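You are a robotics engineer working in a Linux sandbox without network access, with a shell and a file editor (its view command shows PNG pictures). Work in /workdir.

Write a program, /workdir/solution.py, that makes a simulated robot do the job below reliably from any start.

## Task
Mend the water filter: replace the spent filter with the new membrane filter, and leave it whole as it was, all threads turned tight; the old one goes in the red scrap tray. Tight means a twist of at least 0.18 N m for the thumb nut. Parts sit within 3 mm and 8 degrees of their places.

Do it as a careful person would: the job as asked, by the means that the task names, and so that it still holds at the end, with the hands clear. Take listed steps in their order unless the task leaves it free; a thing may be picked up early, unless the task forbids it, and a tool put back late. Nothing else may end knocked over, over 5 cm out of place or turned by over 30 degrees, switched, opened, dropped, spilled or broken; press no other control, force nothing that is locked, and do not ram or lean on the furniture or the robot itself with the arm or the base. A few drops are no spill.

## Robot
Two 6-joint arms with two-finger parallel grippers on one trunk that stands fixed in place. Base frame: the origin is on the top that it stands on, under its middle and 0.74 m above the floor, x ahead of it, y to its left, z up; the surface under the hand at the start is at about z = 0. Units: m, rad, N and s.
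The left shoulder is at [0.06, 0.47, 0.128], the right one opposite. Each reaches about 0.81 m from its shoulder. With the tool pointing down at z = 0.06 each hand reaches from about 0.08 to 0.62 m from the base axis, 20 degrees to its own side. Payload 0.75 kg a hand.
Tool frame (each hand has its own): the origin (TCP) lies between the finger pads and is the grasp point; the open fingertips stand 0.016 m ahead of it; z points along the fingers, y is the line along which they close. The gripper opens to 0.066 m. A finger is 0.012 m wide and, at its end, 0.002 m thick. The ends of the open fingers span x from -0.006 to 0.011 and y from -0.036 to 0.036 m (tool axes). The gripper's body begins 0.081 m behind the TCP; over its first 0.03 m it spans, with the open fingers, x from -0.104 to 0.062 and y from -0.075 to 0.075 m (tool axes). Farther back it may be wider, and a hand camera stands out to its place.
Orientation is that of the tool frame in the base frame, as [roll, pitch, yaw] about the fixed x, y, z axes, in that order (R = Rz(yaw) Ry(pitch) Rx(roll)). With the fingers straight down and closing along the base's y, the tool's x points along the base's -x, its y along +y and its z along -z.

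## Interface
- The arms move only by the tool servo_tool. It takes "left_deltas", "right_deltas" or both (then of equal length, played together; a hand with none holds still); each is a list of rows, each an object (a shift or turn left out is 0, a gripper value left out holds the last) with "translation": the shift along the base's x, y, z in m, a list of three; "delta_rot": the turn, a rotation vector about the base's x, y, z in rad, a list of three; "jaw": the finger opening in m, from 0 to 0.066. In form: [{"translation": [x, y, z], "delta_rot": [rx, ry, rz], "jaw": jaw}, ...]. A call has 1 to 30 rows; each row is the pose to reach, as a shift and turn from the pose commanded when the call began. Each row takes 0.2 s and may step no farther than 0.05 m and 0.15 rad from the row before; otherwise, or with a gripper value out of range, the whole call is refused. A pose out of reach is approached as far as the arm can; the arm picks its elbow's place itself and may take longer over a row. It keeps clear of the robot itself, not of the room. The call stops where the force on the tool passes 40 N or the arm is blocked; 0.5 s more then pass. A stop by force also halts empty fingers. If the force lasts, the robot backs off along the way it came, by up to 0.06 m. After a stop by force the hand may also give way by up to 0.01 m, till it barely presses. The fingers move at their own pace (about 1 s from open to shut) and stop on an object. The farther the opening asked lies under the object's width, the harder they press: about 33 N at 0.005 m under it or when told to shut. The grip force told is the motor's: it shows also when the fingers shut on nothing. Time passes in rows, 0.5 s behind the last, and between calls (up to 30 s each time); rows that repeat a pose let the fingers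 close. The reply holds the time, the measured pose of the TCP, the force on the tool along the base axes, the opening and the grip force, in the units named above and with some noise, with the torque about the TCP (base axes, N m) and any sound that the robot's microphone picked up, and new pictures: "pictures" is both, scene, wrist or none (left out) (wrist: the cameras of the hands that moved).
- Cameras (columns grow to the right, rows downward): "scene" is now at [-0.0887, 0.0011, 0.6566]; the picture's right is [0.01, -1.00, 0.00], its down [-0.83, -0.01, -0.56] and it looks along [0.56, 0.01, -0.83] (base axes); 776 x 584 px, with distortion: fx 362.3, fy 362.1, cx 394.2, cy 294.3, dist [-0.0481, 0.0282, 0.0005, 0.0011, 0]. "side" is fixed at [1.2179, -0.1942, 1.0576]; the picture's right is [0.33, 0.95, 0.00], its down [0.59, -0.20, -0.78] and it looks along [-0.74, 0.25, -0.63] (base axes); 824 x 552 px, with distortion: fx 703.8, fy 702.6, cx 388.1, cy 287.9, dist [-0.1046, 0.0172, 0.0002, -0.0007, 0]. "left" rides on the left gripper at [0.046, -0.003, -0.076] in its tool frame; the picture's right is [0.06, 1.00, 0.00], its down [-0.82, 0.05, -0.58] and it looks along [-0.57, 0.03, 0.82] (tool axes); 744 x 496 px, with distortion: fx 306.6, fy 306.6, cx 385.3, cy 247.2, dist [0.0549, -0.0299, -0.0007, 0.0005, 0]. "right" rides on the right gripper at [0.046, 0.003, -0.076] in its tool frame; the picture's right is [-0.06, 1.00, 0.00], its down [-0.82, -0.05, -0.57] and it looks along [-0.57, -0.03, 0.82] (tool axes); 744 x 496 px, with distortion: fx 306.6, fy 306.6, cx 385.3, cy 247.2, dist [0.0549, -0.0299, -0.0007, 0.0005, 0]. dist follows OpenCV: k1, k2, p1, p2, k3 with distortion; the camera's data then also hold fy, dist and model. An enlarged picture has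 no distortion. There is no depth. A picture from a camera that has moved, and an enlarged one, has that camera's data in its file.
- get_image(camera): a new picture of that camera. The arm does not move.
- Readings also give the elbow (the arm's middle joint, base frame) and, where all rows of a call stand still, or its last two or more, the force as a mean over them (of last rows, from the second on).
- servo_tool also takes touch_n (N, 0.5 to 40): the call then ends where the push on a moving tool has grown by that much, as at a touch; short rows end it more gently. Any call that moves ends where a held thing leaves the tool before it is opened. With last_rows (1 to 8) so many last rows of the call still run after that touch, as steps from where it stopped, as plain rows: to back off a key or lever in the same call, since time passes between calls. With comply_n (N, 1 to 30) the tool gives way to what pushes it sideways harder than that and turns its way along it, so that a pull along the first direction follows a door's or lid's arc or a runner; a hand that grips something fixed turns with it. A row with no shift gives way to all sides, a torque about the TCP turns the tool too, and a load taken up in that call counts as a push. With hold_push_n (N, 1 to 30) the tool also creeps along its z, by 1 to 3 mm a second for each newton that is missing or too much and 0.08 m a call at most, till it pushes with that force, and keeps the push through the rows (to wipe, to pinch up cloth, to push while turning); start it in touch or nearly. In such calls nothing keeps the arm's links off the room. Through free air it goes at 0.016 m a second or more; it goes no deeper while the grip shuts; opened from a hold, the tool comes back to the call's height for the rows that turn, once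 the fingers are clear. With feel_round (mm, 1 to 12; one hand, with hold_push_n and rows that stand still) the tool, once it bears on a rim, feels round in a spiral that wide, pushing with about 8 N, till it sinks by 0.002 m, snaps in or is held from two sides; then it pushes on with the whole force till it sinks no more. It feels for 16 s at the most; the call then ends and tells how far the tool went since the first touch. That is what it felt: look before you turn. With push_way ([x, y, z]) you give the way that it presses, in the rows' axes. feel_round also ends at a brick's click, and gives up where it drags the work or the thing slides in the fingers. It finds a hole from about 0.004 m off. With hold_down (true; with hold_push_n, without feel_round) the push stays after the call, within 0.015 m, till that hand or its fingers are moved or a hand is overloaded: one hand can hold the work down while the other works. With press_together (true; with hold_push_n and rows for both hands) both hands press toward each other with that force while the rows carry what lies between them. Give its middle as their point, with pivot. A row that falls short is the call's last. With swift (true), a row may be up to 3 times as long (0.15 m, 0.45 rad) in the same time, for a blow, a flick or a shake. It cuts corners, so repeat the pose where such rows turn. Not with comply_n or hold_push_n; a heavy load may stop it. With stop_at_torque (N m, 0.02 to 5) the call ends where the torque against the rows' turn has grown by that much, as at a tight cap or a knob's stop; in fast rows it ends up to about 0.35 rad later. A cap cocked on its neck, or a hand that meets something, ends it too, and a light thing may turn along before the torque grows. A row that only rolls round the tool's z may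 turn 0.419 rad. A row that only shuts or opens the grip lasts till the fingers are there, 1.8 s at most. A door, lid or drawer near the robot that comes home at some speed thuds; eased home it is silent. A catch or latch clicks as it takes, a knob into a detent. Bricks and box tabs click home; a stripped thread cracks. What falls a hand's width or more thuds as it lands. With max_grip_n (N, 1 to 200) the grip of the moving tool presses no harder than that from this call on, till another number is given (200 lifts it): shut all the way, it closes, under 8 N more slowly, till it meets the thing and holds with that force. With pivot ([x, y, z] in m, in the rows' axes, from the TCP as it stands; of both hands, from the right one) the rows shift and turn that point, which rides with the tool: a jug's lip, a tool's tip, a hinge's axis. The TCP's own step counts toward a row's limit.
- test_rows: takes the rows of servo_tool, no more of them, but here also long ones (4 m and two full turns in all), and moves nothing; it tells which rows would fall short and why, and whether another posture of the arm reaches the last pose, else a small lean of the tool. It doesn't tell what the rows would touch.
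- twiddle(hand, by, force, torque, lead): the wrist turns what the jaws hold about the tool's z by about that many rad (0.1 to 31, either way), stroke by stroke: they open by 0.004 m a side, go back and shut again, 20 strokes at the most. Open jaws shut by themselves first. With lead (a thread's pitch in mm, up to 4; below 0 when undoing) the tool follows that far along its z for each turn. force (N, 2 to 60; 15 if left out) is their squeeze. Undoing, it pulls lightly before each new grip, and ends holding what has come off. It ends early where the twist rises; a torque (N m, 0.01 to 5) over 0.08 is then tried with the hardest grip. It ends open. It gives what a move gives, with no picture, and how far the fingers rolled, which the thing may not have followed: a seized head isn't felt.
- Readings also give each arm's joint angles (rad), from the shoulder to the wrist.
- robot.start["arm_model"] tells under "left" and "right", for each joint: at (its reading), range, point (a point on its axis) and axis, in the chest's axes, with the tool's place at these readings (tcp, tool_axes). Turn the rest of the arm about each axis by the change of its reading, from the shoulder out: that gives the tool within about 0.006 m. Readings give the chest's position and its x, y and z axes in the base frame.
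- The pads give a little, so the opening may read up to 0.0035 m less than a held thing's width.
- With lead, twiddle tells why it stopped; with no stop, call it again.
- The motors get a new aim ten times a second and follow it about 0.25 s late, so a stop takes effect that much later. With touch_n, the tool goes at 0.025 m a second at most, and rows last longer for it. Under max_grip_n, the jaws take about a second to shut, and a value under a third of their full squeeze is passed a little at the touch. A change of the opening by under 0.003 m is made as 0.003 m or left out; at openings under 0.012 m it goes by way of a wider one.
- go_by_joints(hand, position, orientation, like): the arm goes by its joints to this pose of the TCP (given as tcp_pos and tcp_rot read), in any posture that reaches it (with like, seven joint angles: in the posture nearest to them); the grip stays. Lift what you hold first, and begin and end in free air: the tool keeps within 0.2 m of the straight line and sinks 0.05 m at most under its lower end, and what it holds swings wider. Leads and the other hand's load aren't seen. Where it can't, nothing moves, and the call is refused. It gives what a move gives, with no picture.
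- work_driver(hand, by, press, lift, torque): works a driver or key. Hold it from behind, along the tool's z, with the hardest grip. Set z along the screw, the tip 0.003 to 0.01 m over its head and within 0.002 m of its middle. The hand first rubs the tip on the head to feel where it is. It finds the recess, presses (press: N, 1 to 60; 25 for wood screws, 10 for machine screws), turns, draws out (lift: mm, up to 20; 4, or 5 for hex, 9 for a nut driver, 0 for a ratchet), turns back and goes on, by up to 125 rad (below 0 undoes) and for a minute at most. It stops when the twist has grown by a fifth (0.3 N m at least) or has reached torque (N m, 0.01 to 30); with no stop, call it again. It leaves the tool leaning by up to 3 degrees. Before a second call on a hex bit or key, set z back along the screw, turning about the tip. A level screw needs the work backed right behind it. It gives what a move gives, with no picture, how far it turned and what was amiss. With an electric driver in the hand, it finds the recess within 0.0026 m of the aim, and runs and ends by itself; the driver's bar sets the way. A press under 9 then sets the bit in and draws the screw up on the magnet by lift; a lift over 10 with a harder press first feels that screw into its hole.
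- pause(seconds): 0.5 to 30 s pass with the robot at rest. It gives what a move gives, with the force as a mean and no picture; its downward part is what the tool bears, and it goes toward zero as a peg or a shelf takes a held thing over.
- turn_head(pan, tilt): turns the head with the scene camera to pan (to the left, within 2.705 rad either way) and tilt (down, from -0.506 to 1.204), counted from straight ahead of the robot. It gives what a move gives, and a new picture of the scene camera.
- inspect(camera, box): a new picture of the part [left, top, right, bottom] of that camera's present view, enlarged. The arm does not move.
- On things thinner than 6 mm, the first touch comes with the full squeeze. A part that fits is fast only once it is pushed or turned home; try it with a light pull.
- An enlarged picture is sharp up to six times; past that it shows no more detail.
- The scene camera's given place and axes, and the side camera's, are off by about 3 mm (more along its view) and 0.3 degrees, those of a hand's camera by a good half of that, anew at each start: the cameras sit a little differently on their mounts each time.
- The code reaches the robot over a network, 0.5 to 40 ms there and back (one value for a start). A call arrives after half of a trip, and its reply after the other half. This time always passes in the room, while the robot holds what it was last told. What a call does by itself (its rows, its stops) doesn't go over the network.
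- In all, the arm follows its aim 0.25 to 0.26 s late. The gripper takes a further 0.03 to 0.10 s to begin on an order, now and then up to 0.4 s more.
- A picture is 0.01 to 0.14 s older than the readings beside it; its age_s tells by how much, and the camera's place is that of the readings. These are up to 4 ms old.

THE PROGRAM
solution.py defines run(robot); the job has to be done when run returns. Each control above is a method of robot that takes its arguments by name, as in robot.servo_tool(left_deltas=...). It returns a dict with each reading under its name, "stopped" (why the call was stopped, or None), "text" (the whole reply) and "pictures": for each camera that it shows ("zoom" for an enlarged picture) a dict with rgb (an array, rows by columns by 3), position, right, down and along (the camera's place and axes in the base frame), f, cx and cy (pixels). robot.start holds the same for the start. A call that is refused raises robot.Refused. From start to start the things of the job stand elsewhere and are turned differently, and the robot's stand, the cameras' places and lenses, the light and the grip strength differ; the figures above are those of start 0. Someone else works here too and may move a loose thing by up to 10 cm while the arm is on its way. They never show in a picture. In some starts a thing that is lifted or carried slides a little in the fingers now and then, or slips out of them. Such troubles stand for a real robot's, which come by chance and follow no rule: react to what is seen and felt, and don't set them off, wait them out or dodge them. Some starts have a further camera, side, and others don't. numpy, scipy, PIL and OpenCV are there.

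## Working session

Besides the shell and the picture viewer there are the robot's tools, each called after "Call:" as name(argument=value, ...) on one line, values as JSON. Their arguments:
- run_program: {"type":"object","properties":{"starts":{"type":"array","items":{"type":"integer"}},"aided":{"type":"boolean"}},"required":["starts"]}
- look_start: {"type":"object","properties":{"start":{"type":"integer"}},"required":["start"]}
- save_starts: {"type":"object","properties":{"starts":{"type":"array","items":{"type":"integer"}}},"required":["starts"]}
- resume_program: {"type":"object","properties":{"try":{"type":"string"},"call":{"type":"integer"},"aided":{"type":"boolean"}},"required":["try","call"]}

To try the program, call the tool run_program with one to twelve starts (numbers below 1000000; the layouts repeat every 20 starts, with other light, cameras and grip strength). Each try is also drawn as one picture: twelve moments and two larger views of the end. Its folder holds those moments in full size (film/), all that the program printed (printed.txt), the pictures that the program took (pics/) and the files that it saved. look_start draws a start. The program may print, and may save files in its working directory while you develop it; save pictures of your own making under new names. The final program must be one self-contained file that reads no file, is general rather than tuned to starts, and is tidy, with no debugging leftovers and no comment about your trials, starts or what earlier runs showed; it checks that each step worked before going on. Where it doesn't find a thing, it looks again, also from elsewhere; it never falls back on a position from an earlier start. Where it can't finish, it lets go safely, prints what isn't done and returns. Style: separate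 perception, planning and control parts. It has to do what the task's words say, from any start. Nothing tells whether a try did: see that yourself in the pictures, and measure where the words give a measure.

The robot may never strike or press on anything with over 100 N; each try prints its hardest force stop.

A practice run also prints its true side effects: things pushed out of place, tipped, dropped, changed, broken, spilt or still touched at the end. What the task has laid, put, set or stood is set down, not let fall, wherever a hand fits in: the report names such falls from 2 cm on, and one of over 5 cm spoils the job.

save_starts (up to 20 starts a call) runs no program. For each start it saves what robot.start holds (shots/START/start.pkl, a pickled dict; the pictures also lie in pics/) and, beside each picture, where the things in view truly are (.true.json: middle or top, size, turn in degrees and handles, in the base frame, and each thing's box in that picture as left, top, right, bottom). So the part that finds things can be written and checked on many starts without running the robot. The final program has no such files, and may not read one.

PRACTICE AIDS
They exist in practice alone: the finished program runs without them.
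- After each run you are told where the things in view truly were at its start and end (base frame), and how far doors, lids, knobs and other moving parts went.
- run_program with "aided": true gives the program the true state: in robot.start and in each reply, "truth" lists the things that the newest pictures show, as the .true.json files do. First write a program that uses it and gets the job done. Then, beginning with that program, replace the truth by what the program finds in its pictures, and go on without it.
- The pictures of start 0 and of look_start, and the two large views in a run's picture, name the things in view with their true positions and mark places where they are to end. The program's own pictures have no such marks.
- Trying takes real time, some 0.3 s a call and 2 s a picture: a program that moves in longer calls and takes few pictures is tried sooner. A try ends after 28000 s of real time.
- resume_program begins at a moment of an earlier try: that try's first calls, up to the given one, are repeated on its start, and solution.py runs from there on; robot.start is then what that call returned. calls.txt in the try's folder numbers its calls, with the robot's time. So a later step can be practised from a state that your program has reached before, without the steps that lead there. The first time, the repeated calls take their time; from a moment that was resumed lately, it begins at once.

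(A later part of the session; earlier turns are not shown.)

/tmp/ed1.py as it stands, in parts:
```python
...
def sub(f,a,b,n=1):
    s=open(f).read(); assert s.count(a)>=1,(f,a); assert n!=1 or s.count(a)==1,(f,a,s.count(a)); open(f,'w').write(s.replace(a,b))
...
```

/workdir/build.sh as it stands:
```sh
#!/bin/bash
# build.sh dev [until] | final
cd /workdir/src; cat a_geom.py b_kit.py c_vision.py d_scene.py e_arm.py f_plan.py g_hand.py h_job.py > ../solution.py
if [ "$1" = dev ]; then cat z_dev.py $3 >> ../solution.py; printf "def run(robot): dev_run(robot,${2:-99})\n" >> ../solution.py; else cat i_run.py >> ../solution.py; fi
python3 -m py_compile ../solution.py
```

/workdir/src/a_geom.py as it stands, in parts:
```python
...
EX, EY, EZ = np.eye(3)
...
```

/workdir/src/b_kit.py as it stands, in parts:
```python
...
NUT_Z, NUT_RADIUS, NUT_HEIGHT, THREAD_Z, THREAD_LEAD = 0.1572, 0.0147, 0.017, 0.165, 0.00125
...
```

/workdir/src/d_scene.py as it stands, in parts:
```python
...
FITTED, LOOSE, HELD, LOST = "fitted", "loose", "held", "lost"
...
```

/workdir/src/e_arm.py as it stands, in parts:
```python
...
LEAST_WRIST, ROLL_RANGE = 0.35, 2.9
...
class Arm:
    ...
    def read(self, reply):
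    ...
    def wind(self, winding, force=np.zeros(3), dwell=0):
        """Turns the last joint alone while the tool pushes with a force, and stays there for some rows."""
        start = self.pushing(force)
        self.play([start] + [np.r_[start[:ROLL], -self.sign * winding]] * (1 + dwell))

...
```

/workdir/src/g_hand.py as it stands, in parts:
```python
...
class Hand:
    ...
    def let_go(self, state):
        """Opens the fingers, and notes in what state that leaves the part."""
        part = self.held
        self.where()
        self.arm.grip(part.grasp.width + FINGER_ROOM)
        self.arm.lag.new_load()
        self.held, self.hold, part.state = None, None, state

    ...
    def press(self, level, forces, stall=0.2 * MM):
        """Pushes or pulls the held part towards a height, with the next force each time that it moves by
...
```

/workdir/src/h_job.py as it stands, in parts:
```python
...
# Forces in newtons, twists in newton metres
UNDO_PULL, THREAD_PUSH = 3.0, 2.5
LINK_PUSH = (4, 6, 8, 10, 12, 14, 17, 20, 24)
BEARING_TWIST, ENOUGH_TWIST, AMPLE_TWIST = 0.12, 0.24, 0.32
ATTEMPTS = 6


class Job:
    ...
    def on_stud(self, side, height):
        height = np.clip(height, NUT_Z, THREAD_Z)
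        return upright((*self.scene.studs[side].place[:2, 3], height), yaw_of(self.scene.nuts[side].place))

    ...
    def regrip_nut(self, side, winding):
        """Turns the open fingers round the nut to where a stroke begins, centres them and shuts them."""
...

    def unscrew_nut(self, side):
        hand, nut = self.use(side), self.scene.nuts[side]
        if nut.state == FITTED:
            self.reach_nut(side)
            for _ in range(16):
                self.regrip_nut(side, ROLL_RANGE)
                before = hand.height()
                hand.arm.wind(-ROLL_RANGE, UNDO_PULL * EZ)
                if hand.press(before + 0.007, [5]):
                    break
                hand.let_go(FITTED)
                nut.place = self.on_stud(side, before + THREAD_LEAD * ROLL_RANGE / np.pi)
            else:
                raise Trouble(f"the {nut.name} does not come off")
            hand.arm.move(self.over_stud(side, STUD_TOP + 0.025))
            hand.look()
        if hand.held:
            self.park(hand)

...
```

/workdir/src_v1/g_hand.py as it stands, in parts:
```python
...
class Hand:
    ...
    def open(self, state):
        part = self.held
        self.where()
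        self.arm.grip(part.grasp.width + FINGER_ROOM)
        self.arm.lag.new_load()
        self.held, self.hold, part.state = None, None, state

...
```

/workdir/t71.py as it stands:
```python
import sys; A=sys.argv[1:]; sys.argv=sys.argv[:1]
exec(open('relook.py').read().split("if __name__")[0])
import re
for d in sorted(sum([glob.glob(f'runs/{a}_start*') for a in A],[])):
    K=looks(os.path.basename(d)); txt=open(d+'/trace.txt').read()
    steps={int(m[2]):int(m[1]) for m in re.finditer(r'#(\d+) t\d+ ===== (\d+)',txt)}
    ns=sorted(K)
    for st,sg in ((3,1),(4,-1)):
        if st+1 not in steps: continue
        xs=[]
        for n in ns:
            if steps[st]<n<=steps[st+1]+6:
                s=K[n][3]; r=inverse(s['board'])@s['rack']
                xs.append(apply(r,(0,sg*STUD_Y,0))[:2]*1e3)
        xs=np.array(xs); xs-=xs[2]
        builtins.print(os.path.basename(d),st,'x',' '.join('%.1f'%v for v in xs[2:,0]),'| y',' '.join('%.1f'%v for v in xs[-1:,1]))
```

```bash
cd /workdir/src; cat /tmp/ed1.py; python3 - <<'EOF'
exec(open('/tmp/ed1.py').read())
sub('h_job.py','''            for _ in range(16):
                self.regrip_nut(side, ROLL_RANGE)
                before = hand.height()
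                hand.arm.wind(-ROLL_RANGE, UNDO_PULL * EZ)
                if hand.press(before + 0.007, [5]):
                    break
                hand.let_go(FITTED)
                nut.place = self.on_stud(side, before + THREAD_LEAD * ROLL_RANGE / np.pi)
''','''            for stroke in range(1, 17):
                self.regrip_nut(side, ROLL_RANGE)
                height = hand.height() + STROKE_RISE
                hand.arm.wind(-ROLL_RANGE)
                at_end = max(height, NUT_Z + stroke * STROKE_RISE) > THREAD_Z
                if at_end and hand.press(height + 0.006, UNDO_PULL):
                    break
                hand.let_go(FITTED)
                nut.place = self.on_stud(side, height)
''')
sub('h_job.py','''    def unscrew_nut(self, side):
''','''    def unscrew_nut(self, side):
        """A pull makes the rack light on the mat, where it would creep; so it is saved for the thread's end."""
''')
sub('h_job.py','UNDO_PULL, THREAD_PUSH = 3.0, 2.5','UNDO_PULL, THREAD_PUSH = (3, 5), 2.5')
sub('h_job.py','ATTEMPTS = 6\n','STROKE_RISE = THREAD_LEAD * ROLL_RANGE / np.pi\nATTEMPTS = 6\n')
EOF
cd ..; ./build.sh dev 5; export OMP_NUM_THREADS=1
```

```text
import re
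def sub(f,a,b,n=1):
    s=open(f).read(); assert s.count(a)>=1,(f,a); assert n!=1 or s.count(a)==1,(f,a,s.count(a)); open(f,'w').write(s.replace(a,b))
def between(f,a,b,new):
    s=open(f).read(); i=s.index(a); j=s.index(b,i) if b else len(s); open(f,'w').write(s[:i]+new+s[j:])
```

Call:
run_program(starts=[79,80,65,92,127,123], aided=true)

```text
start 79: the program ran to its end; ended at 364 s after 220 calls; force stops 0; side effects: none; picture: runs/022_start79/film.png
truly, at the start (base frame, m): sediment filter middle [0.32, 0.09, 0.098], turned -90.0 degrees; carbon filter middle [0.32, 0.027, 0.098], turned -90.0 degrees; new membrane filter middle [0.359, -0.285, 0.084], turned 151.0 degrees; polishing filter middle [0.32, -0.099, 0.098], turned -90.0 degrees; clamp bar middle [0.32, -0.005, 0.153], turned -90.0 degrees; thumb nut middle [0.32, 0.145, 0.166], turned -90.0 degrees; pipe link middle [0.32, 0.058, 0.175], turned -90.0 degrees; thumb nut middle [0.32, -0.155, 0.166], turned -90.0 degrees; pipe link middle [0.32, -0.068, 0.175], turned -90.0 degrees; spent filter middle [0.32, -0.036, 0.098], turned -90.0 degrees; filter scrap top [0.31, 0.263, 0.013], turned -90.0 degrees; filter rack middle [0.32, -0.005, 0.093], turned -90.0 degrees; blue kit board middle [0.31, -0.005, 0.012], turned -90.0 degrees; red scrap tray middle [0.31, 0.263, 0.027], turned -90.0 degrees; filter leaflet middle [0.585, 0.339, 0.133], turned -90.0 degrees
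truly, at the end (base frame, m): sediment filter middle [0.32, 0.09, 0.098], turned -90.0 degrees; carbon filter middle [0.32, 0.027, 0.098], turned -90.0 degrees; new membrane filter middle [0.359, -0.285, 0.084], turned 151.0 degrees; polishing filter middle [0.32, -0.099, 0.098], turned -90.0 degrees; clamp bar middle [0.32, -0.005, 0.153], turned -90.0 degrees; thumb nut middle [0.348, 0.406, 0.009], turned -43.0 degrees; pipe link middle [0.109, 0.196, 0.017], turned -90.0 degrees; thumb nut middle [0.348, -0.415, 0.009], turned -143.0 degrees; pipe link middle [0.188, -0.266, 0.026], turned -90.0 degrees; spent filter middle [0.32, -0.036, 0.098], turned -90.0 degrees; filter scrap top [0.31, 0.263, 0.013], turned -90.0 degrees; red scrap tray middle [0.31, 0.263, 0.027], turned -90.0 degrees; rice bowl middle [0.35, -0.78, 0.028], turned 0.0 degrees; chopstick middle [0.176, -0.77, 0.002], turned -90.0 degrees; chopstick middle [0.16, -0.77, 0.002], turned -90.0 degrees; chopstick middle [0.49, -0.8, 0.002], turned -82.0 degrees
calls 220 clock 364.1 real 2136

start 80: the program ran to its end; ended at 358 s after 218 calls; force stops 0; side effects: none; picture: runs/022_start80/film.png
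truly, at the start (base frame, m): sediment filter middle [0.32, 0.09, 0.098], turned -90.0 degrees; carbon filter middle [0.32, 0.027, 0.098], turned -90.0 degrees; new membrane filter middle [0.31, -0.265, 0.084], turned -90.0 degrees; polishing filter middle [0.32, -0.099, 0.098], turned -90.0 degrees; clamp bar middle [0.32, -0.005, 0.153], turned -90.0 degrees; thumb nut middle [0.32, 0.145, 0.166], turned -90.0 degrees; pipe link middle [0.32, 0.058, 0.175], turned -90.0 degrees; thumb nut middle [0.32, -0.155, 0.166], turned -90.0 degrees; pipe link middle [0.32, -0.068, 0.175], turned -90.0 degrees; spent filter middle [0.32, -0.036, 0.098], turned -90.0 degrees; filter scrap top [0.31, 0.263, 0.013], turned -90.0 degrees; filter rack middle [0.32, -0.005, 0.093], turned -90.0 degrees; blue kit board middle [0.31, -0.005, 0.012], turned -90.0 degrees; red scrap tray middle [0.31, 0.263, 0.027], turned -90.0 degrees; filter leaflet middle [0.583, 0.344, 0.133], turned -91.0 degrees
truly, at the end (base frame, m): sediment filter middle [0.32, 0.09, 0.098], turned -90.0 degrees; carbon filter middle [0.32, 0.027, 0.098], turned -90.0 degrees; new membrane filter middle [0.31, -0.265, 0.084], turned -90.0 degrees; polishing filter middle [0.32, -0.099, 0.098], turned -90.0 degrees; clamp bar middle [0.32, -0.005, 0.153], turned -90.0 degrees; thumb nut middle [0.348, 0.405, 0.009], turned -43.0 degrees; pipe link middle [0.11, 0.194, 0.017], turned -90.0 degrees; thumb nut middle [0.349, -0.416, 0.009], turned -147.0 degrees; pipe link middle [0.189, -0.266, 0.026], turned -91.0 degrees; spent filter middle [0.32, -0.036, 0.098], turned -90.0 degrees; filter scrap top [0.31, 0.263, 0.013], turned -90.0 degrees; red scrap tray middle [0.31, 0.263, 0.027], turned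 -90.0 degrees; rice bowl middle [0.35, -0.78, 0.028], turned 0.0 degrees; chopstick middle [0.176, -0.77, 0.002], turned -90.0 degrees; chopstick middle [0.16, -0.77, 0.002], turned -90.0 degrees; chopstick middle [0.49, -0.8, 0.002], turned -82.0 degrees
calls 218 clock 358.1 real 2140

start 65: the program ran to its end; ended at 363 s after 219 calls; force stops 0; side effects: none; picture: runs/022_start65/film.png
truly, at the start (base frame, m): sediment filter middle [0.32, 0.09, 0.098], turned -90.0 degrees; carbon filter middle [0.32, 0.027, 0.098], turned -90.0 degrees; new membrane filter middle [0.31, -0.265, 0.084], turned -90.0 degrees; polishing filter middle [0.32, -0.099, 0.098], turned -90.0 degrees; clamp bar middle [0.32, -0.005, 0.153], turned -90.0 degrees; thumb nut middle [0.32, 0.145, 0.166], turned -90.0 degrees; pipe link middle [0.32, 0.058, 0.175], turned -90.0 degrees; thumb nut middle [0.32, -0.155, 0.166], turned -90.0 degrees; pipe link middle [0.32, -0.068, 0.175], turned -90.0 degrees; spent filter middle [0.32, -0.036, 0.098], turned -90.0 degrees; filter scrap top [0.31, 0.263, 0.013], turned -90.0 degrees; filter rack middle [0.32, -0.005, 0.093], turned -90.0 degrees; blue kit board middle [0.31, -0.005, 0.012], turned -90.0 degrees; red scrap tray middle [0.31, 0.263, 0.027], turned -90.0 degrees; filter leaflet middle [0.574, 0.324, 0.133], turned -92.0 degrees
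truly, at the end (base frame, m): sediment filter middle [0.32, 0.09, 0.098], turned -90.0 degrees; carbon filter middle [0.32, 0.027, 0.098], turned -90.0 degrees; new membrane filter middle [0.31, -0.265, 0.084], turned -90.0 degrees; polishing filter middle [0.32, -0.099, 0.098], turned -90.0 degrees; clamp bar middle [0.32, -0.005, 0.153], turned -90.0 degrees; thumb nut middle [0.351, 0.407, 0.009], turned -43.0 degrees; pipe link middle [0.111, 0.195, 0.017], turned -90.0 degrees; thumb nut middle [0.348, -0.417, 0.009], turned -160.0 degrees; pipe link middle [0.191, -0.266, 0.026], turned -90.0 degrees; spent filter middle [0.32, -0.036, 0.098], turned -90.0 degrees; filter scrap top [0.31, 0.263, 0.013], turned -90.0 degrees; red scrap tray middle [0.31, 0.263, 0.027], turned -90.0 degrees; rice bowl middle [0.35, -0.78, 0.028], turned 0.0 degrees; chopstick middle [0.176, -0.77, 0.002], turned -90.0 degrees; chopstick middle [0.16, -0.77, 0.002], turned -90.0 degrees; filter leaflet middle [0.574, 0.324, 0.133], turned -92.0 degrees
calls 219 clock 362.7 real 2160

start 92: the program ran to its end; ended at 377 s after 230 calls; force stops 0; side effects: none; picture: runs/022_start92/film.png
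truly, at the start (base frame, m): sediment filter middle [0.32, 0.09, 0.098], turned -90.0 degrees; carbon filter middle [0.32, 0.027, 0.098], turned -90.0 degrees; new membrane filter middle [0.31, -0.265, 0.084], turned -90.0 degrees; polishing filter middle [0.32, -0.099, 0.098], turned -90.0 degrees; clamp bar middle [0.32, -0.005, 0.153], turned -90.0 degrees; thumb nut middle [0.32, 0.145, 0.166], turned -90.0 degrees; pipe link middle [0.32, 0.058, 0.175], turned -90.0 degrees; thumb nut middle [0.32, -0.155, 0.166], turned -90.0 degrees; pipe link middle [0.32, -0.068, 0.175], turned -90.0 degrees; spent filter middle [0.32, -0.036, 0.098], turned -90.0 degrees; filter scrap top [0.31, 0.263, 0.013], turned -90.0 degrees; filter rack middle [0.32, -0.005, 0.093], turned -90.0 degrees; blue kit board middle [0.31, -0.005, 0.012], turned -90.0 degrees; red scrap tray middle [0.31, 0.263, 0.027], turned -90.0 degrees; filter leaflet middle [0.57, 0.321, 0.133], turned -91.0 degrees
truly, at the end (base frame, m): sediment filter middle [0.32, 0.089, 0.098], turned -90.0 degrees; carbon filter middle [0.32, 0.026, 0.098], turned -90.0 degrees; new membrane filter middle [0.31, -0.265, 0.084], turned -90.0 degrees; polishing filter middle [0.32, -0.1, 0.098], turned -90.0 degrees; clamp bar middle [0.32, -0.005, 0.153], turned -90.0 degrees; thumb nut middle [0.35, 0.406, 0.009], turned -43.0 degrees; pipe link middle [0.111, 0.196, 0.017], turned -90.0 degrees; thumb nut middle [0.347, -0.413, 0.009], turned -152.0 degrees; pipe link middle [0.183, -0.271, 0.026], turned -90.0 degrees; spent filter middle [0.32, -0.037, 0.098], turned -90.0 degrees; filter scrap top [0.31, 0.263, 0.013], turned -90.0 degrees; red scrap tray middle [0.31, 0.263, 0.027], turned -90.0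 degrees; rice bowl middle [0.35, -0.78, 0.028], turned 0.0 degrees; chopstick middle [0.176, -0.77, 0.002], turned -90.0 degrees; chopstick middle [0.16, -0.77, 0.002], turned -90.0 degrees; filter leaflet middle [0.57, 0.321, 0.133], turned -91.0 degrees
calls 230 clock 377.0 real 2190

start 127: the program ran to its end; ended at 364 s after 222 calls; force stops 0; side effects: none; picture: runs/022_start127/film.png
truly, at the start (base frame, m): sediment filter middle [0.32, 0.09, 0.098], turned -90.0 degrees; carbon filter middle [0.32, 0.027, 0.098], turned -90.0 degrees; new membrane filter middle [0.31, -0.265, 0.084], turned -90.0 degrees; polishing filter middle [0.32, -0.099, 0.098], turned -90.0 degrees; clamp bar middle [0.32, -0.005, 0.153], turned -90.0 degrees; thumb nut middle [0.32, 0.145, 0.166], turned -90.0 degrees; pipe link middle [0.32, 0.058, 0.175], turned -90.0 degrees; thumb nut middle [0.32, -0.155, 0.166], turned -90.0 degrees; pipe link middle [0.32, -0.068, 0.175], turned -90.0 degrees; spent filter middle [0.32, -0.036, 0.098], turned -90.0 degrees; filter scrap top [0.31, 0.263, 0.013], turned -90.0 degrees; filter rack middle [0.32, -0.005, 0.093], turned -90.0 degrees; blue kit board middle [0.31, -0.005, 0.012], turned -90.0 degrees; red scrap tray middle [0.31, 0.263, 0.027], turned -90.0 degrees; filter leaflet middle [0.568, 0.344, 0.133], turned -91.0 degrees
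truly, at the end (base frame, m): sediment filter middle [0.32, 0.089, 0.098], turned -90.0 degrees; carbon filter middle [0.32, 0.026, 0.098], turned -90.0 degrees; new membrane filter middle [0.31, -0.265, 0.084], turned -90.0 degrees; polishing filter middle [0.319, -0.1, 0.098], turned -90.0 degrees; clamp bar middle [0.32, -0.006, 0.153], turned -90.0 degrees; thumb nut middle [0.348, 0.406, 0.009], turned -44.0 degrees; pipe link middle [0.108, 0.197, 0.017], turned -91.0 degrees; thumb nut middle [0.347, -0.415, 0.009], turned -152.0 degrees; pipe link middle [0.189, -0.264, 0.026], turned -90.0 degrees; spent filter middle [0.32, -0.037, 0.098], turned -90.0 degrees; filter scrap top [0.31, 0.263, 0.013], turned -90.0 degrees; red scrap tray middle [0.31, 0.263, 0.027], turned -90.0 degrees; rice bowl middle [0.35, -0.78, 0.028], turned 0.0 degrees; chopstick middle [0.176, -0.77, 0.002], turned -90.0 degrees; filter leaflet middle [0.568, 0.344, 0.133], turned -91.0 degrees; chopstick middle [0.16, -0.77, 0.002], turned -90.0 degrees
calls 222 clock 363.5 real 2158

start 123: the program ran to its end; ended at 362 s after 225 calls; force stops 0; side effects: none; picture: runs/022_start123/film.png
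truly, at the start (base frame, m): sediment filter middle [0.32, 0.09, 0.098], turned -90.0 degrees; carbon filter middle [0.32, 0.027, 0.098], turned -90.0 degrees; new membrane filter middle [0.31, -0.265, 0.084], turned -90.0 degrees; polishing filter middle [0.32, -0.099, 0.098], turned -90.0 degrees; clamp bar middle [0.32, -0.005, 0.153], turned -90.0 degrees; thumb nut middle [0.32, 0.145, 0.166], turned -90.0 degrees; pipe link middle [0.32, 0.058, 0.175], turned -90.0 degrees; thumb nut middle [0.32, -0.155, 0.166], turned -90.0 degrees; pipe link middle [0.32, -0.068, 0.175], turned -90.0 degrees; spent filter middle [0.32, -0.036, 0.098], turned -90.0 degrees; filter scrap top [0.31, 0.263, 0.013], turned -90.0 degrees; filter rack middle [0.32, -0.005, 0.093], turned -90.0 degrees; blue kit board middle [0.31, -0.005, 0.012], turned -90.0 degrees; red scrap tray middle [0.31, 0.263, 0.027], turned -90.0 degrees; filter leaflet middle [0.576, 0.331, 0.133], turned -92.0 degrees
truly, at the end (base frame, m): sediment filter middle [0.32, 0.089, 0.098], turned -90.0 degrees; carbon filter middle [0.32, 0.026, 0.098], turned -90.0 degrees; new membrane filter middle [0.31, -0.265, 0.084], turned -90.0 degrees; polishing filter middle [0.319, -0.1, 0.098], turned -90.0 degrees; clamp bar middle [0.32, -0.005, 0.153], turned -90.0 degrees; thumb nut middle [0.348, 0.406, 0.009], turned -45.0 degrees; pipe link middle [0.111, 0.196, 0.017], turned -90.0 degrees; thumb nut middle [0.348, -0.417, 0.009], turned -165.0 degrees; pipe link middle [0.189, -0.268, 0.026], turned -90.0 degrees; spent filter middle [0.32, -0.037, 0.098], turned -90.0 degrees; filter scrap top [0.31, 0.263, 0.013], turned -90.0 degrees; red scrap tray middle [0.31, 0.263, 0.027], turned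 -90.0 degrees; rice bowl middle [0.35, -0.78, 0.028], turned 0.0 degrees; chopstick middle [0.176, -0.77, 0.002], turned -90.0 degrees; chopstick middle [0.16, -0.77, 0.002], turned -90.0 degrees; filter leaflet middle [0.576, 0.331, 0.133], turned -92.0 degrees
calls 225 clock 362.4 real 2141
```

```bash
cd /workdir; export OMP_NUM_THREADS=1; sed -i 's/if st+1 not in steps: continue/steps.setdefault(st+1,10**6)/' t71.py; python3 t71.py 022; for s in 79 92 123; do awk '/===== 4 /,/checkpoint 5/' runs/022_start$s/trace.txt | grep -E "wind -2.9|push|look" | cut -c1-170 | tail -22 | head -14; echo; done; cat runs/022*/printed.txt
```

```text
022_start123 3 x 0.0 -0.1 -0.3 -0.2 -0.2 -0.2 -0.3 -0.3 -0.3 -0.3 -0.3 -0.3 -0.2 | y -0.4
022_start123 4 x 0.0 0.1 0.1 -0.7 -0.9 -0.7 -0.6 -0.6 -0.9 -0.9 -0.9 | y -0.1
022_start127 3 x 0.0 0.5 0.5 0.5 0.5 0.6 0.6 0.6 0.9 0.9 0.9 0.9 0.8 | y -0.5
022_start127 4 x 0.0 0.2 0.1 0.0 -0.0 -0.0 -0.1 -0.3 -0.6 -0.6 -0.6 | y 0.1
022_start65 3 x 0.0 0.1 0.1 0.1 0.1 0.1 0.1 0.2 0.6 0.6 0.6 0.6 0.5 | y -1.0
022_start65 4 x 0.0 -0.0 0.1 0.2 0.2 0.2 0.3 0.3 0.1 0.1 0.1 | y 0.6
022_start79 3 x 0.0 0.3 0.3 0.3 0.4 0.4 0.4 0.3 0.5 0.5 0.5 0.5 0.3 | y -1.0
022_start79 4 x 0.0 0.1 0.4 0.5 0.6 0.5 0.6 0.6 0.1 0.1 0.1 | y 0.6
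022_start80 3 x 0.0 0.0 0.1 0.2 0.2 0.2 0.2 0.3 0.3 0.3 0.3 0.3 0.5 | y -0.9
022_start80 4 x 0.0 0.2 0.3 0.5 0.5 0.6 0.6 0.6 -0.3 -0.3 -0.3 | y 0.3
022_start92 3 x 0.0 0.0 0.0 0.1 0.1 0.2 0.2 0.3 0.6 0.6 0.6 0.6 0.5 | y -0.9
022_start92 4 x 0.0 0.2 0.1 0.1 0.1 0.3 0.2 0.2 -0.0 -0.0 -0.0 | y 0.4
#160 t261 r wind -2.90 lag -13.3 Tz -0.03 twist -0.115 moved [-0.1 0.2 0.9] [-0.4 -150.1 179.3] w 0.0289
#164 t267 r look True 0.90/637 corr [0.4 0.2 0.3][0.1 0.2 0.1] | right thumb nut err[0.1 0.2 0.5] z159.0 tilt 0.0/0 0.64/61;
#167 t273 r wind -2.90 lag -12.0 Tz -0.03 twist -0.108 moved [-0.1 0.1 0.7] [-0.2 -149.9 180.8] w 0.0289
#171 t279 r look True 0.91/628 corr [0.2 0.0 0.1][0.1 0.1 -0.0] | right thumb nut err[0.2 0.2 0.8] z160.3 tilt 0.0/0 0.67/66;
#174 t285 r wind -2.90 lag -5.1 Tz -0.09 twist -0.103 moved [0.1 -0.0 0.6] [0.2 -150.1 182.8] w 0.0289
#178 t291 r look True 0.90/633 corr [0.0 0.1 0.2][0.0 0.2 0.0] | right thumb nut err[0.3 0.3 1.0] z161.5 tilt 0.0/0 0.63/62;
#181 t297 r wind -2.90 lag -14.4 Tz -0.02 twist -0.115 moved [0.0 0.2 0.4] [0.1 -149.8 184.1] w 0.0289
#185 t303 r look True 0.90/631 corr [0.1 -0.1 0.2][0.1 0.2 -0.0] | right thumb nut err[0.3 0.2 1.1] z162.6 tilt 0.0/0 0.68/66;
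#189 t309 r wind -2.90 lag -16.8 Tz -0.02 twist -0.127 moved [0.1 0.1 0.6] [0.3 -149.9 183.1] w 0.0289
#193 t316 r look True 0.91/634 corr [0.1 -0.0 -0.1][0.0 0.1 -0.0] | right thumb nut err[0.3 0.2 0.3] z163.8 tilt 0.0/0 0.68/67;
#196 t322 r wind -2.90 lag -15.8 Tz -0.05 twist -0.137 moved [0.3 -0.1 0.8] [0.6 -150.0 184.6] w 0.0286
#200 t328 r look True 0.92/647 corr [-0.0 0.1 0.1][0.0 0.1 -0.0] | right thumb nut err[0.3 0.2 0.3] z164.8 tilt 0.0/0 0.71/70;
#203 t334 r wind -2.90 lag -10.3 Tz 0.02 twist -0.074 moved [-0.0 -0.1 0.8] [0.0 -150.3 186.0] w 0.0286
#204 t335 r push 3.0 moved [-0.5 -0.5 6.0][0.6 -0.5 0.1] [-0.5 -150.8 192.0] F [5.1, 6.8, -1.3] w 0.0286

#173 t285 r look True 0.91/618 corr [0.1 -0.0 0.1][0.0 0.0 0.0] | right thumb nut err[0.1 -0.0 0.7] z160.2 tilt 0.0/0 0.73/68;
#176 t291 r wind -2.90 lag -19.2 Tz -0.04 twist -0.133 moved [0.2 -0.1 0.7] [0.3 -149.5 182.1] w 0.0286
#180 t297 r look True 0.90/630 corr [-0.0 0.2 -0.0][-0.0 0.0 -0.0] | right thumb nut err[0.1 -0.1 0.9] z161.4 tilt 0.0/0 0.72/68;
#185 t305 r wind -2.90 lag -17.5 Tz -0.04 twist -0.124 moved [0.1 0.1 0.8] [-0.2 -150.3 182.7] w 0.0286
#189 t311 r look True 0.90/660 corr [0.0 0.1 0.1][-0.0 0.0 0.0] | right thumb nut err[0.3 -0.0 1.1] z162.6 tilt 0.0/0 0.72/68;
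#192 t317 r wind -2.90 lag -11.3 Tz -0.05 twist -0.099 moved [0.1 0.0 0.6] [0.1 -150.3 184.4] w 0.0288
#196 t323 r look True 0.91/665 corr [0.1 -0.0 -0.1][-0.0 0.1 0.0] | right thumb nut err[0.2 -0.1 0.3] z163.8 tilt 0.0/0 0.77/72;
#199 t328 r wind -2.90 lag -12.5 Tz -0.07 twist -0.115 moved [-0.2 0.2 1.2] [-0.5 -150.6 186.5] w 0.0288
#203 t334 r look True 0.92/668 corr [-0.0 0.1 0.3][0.0 0.0 0.0] | right thumb nut err[0.1 -0.1 0.4] z164.9 tilt 0.0/0 0.77/72;
#210 t344 r wind -2.90 lag -11.5 Tz 0.03 twist -0.060 moved [0.1 -0.4 0.2] [0.5 -149.9 185.3] w 0.0288
#211 t345 r push 3.0 moved [0.6 0.7 3.1][0.4 -0.3 -0.0] [1.0 -149.3 188.4] F [0.1, -0.5, -8.4] w 0.0288
#212 t346 r push 3.0 moved [-0.2 -0.2 2.4][0.2 -0.3 -0.0] [0.9 -149.4 190.8] F [0.7, -0.9, -6.9] w 0.0288
#213 t348 r push 3.0 moved [-0.5 -0.2 3.7][0.3 -0.4 0.0] [0.3 -149.6 194.5] F [5.9, 5.8, -1.9] w 0.0288
#215 t349 r look True 0.88/608 corr [-0.2 -0.1 0.1][0.0 -0.0 0.0] | right thumb nut err[-0.1 -0.4 0.5] z199.0 tilt 0.6/1 0.81/59; hold [-0.1 0.0 -0.0][-0.0 -0.1 -0.0]

#168 t270 r wind -2.90 lag -13.5 Tz -0.03 twist -0.104 moved [-0.7 0.6 0.3] [-1.2 -150.9 180.4] w 0.0282
#172 t276 r look True 0.93/675 corr [-0.2 -0.2 0.1][-0.0 -0.2 -0.0] | right thumb nut err[-0.1 0.0 0.5] z160.0 tilt 0.0/0 0.76/74;
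#176 t283 r wind -2.90 lag -11.6 Tz -0.05 twist -0.105 moved [-0.4 0.2 0.7] [-0.7 -151.1 179.6] w 0.0279
#180 t289 r look True 0.91/659 corr [-0.3 0.1 0.2][-0.1 -0.1 0.0] | right thumb nut err[-0.3 -0.1 0.7] z161.2 tilt 0.0/0 0.75/77;
#185 t296 r wind -2.90 lag -17.7 Tz -0.04 twist -0.130 moved [-0.4 0.1 0.6] [-0.8 -150.8 183.3] w 0.0279
#189 t302 r look True 0.92/610 corr [-0.2 0.2 0.2][-0.0 -0.1 0.0] | right thumb nut err[-0.3 -0.1 0.9] z162.4 tilt 0.0/0 0.75/72;
#193 t309 r wind -2.90 lag -17.7 Tz -0.03 twist -0.125 moved [-0.1 0.0 0.8] [-0.2 -150.1 183.9] w 0.0279
#197 t315 r look True 0.93/618 corr [-0.2 0.1 0.2][-0.0 -0.0 0.0] | right thumb nut err[-0.2 -0.0 0.1] z163.6 tilt 0.0/0 0.74/72;
#199 t320 r wind -2.90 lag -13.9 Tz -0.06 twist -0.121 moved [-0.8 0.4 0.9] [-1.2 -151.0 185.3] w 0.0282
#203 t326 r look True 0.92/621 corr [0.1 0.0 0.1][-0.0 -0.1 -0.0] | right thumb nut err[0.8 -0.1 0.2] z164.7 tilt 0.0/0 0.75/72;
#206 t331 r wind -2.90 lag -13.0 Tz -0.03 twist -0.101 moved [-0.5 -0.1 0.7] [-0.5 -151.0 186.6] w 0.0279
#207 t332 r push 3.0 moved [-0.2 0.1 3.4][0.3 -0.3 0.1] [-0.7 -150.9 190.0] F [1.8, 2.0, -4.9] w 0.0279
#208 t334 r push 3.0 moved [-0.3 0.0 4.5][0.5 -0.3 -0.0] [-1.0 -150.9 194.5] F [2.3, 3.0, -4.9] w 0.0286
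#210 t335 r look True 0.90/610 corr [-0.2 0.2 0.2][-0.1 -0.0 0.0] | right thumb nut err[0.1 0.3 0.1] z200.6 tilt 0.3/1 0.79/55; hold [0.1 -0.0 0.1][0.0 0.1 0.0]

calls 225 clock 362.4 real 2141
calls 222 clock 363.5 real 2158
calls 219 clock 362.7 real 2160
calls 220 clock 364.1 real 2136
calls 218 clock 358.1 real 2140
calls 230 clock 377.0 real 2190
```

```bash
cd /workdir/src; python3 - <<'EOF'
exec(open('/tmp/ed1.py').read())
sub('h_job.py','STROKE_RISE = THREAD_LEAD * ROLL_RANGE / np.pi\n','# How far a nut climbs in one stroke of the wrist\nSTROKE_RISE = THREAD_LEAD * ROLL_RANGE / np.pi\n')
EOF
cd ..; ./build.sh final; diff v/final_v9.py solution.py; cp -r src src_v10; cp solution.py v/final_v10.py; awk 'length>120' solution.py | wc -l; grep -c "open(" solution.py; python3 -m pyflakes solution.py 2>&1 | head; wc -l runs/021_start12*/calls.txt | head -5; uptime
```

```text
2031c2031
< UNDO_PULL, THREAD_PUSH = 3.0, 2.5
---
> UNDO_PULL, THREAD_PUSH = (3, 5), 2.5
2033a2034,2035
> # How far a nut climbs in one stroke of the wrist
> STROKE_RISE = THREAD_LEAD * ROLL_RANGE / np.pi
2265a2268
>         """A pull makes the rack light on the mat, where it would creep; so it is saved for the thread's end."""
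2269c2272
<             for _ in range(16):
---
>             for stroke in range(1, 17):
2271,2273c2274,2277
<                 before = hand.height()
<                 hand.arm.wind(-ROLL_RANGE, UNDO_PULL * EZ)
<                 if hand.press(before + 0.007, [5]):
---
>                 height = hand.height() + STROKE_RISE
>                 hand.arm.wind(-ROLL_RANGE)
>                 at_end = max(height, NUT_Z + stroke * STROKE_RISE) > THREAD_Z
>                 if at_end and hand.press(height + 0.006, UNDO_PULL):
2276c2280
<                 nut.place = self.on_stud(side, before + THREAD_LEAD * ROLL_RANGE / np.pi)
---
>                 nut.place = self.on_stud(side, height)
0
0
python3.13: No module named pyflakes
   721 runs/021_start120/calls.txt
   694 runs/021_start121/calls.txt
   722 runs/021_start122/calls.txt
   761 runs/021_start123/calls.txt
   723 runs/021_start124/calls.txt
 08:15:53 up  1:00,  0 users,  load average: 0.29, 0.16, 0.14
```

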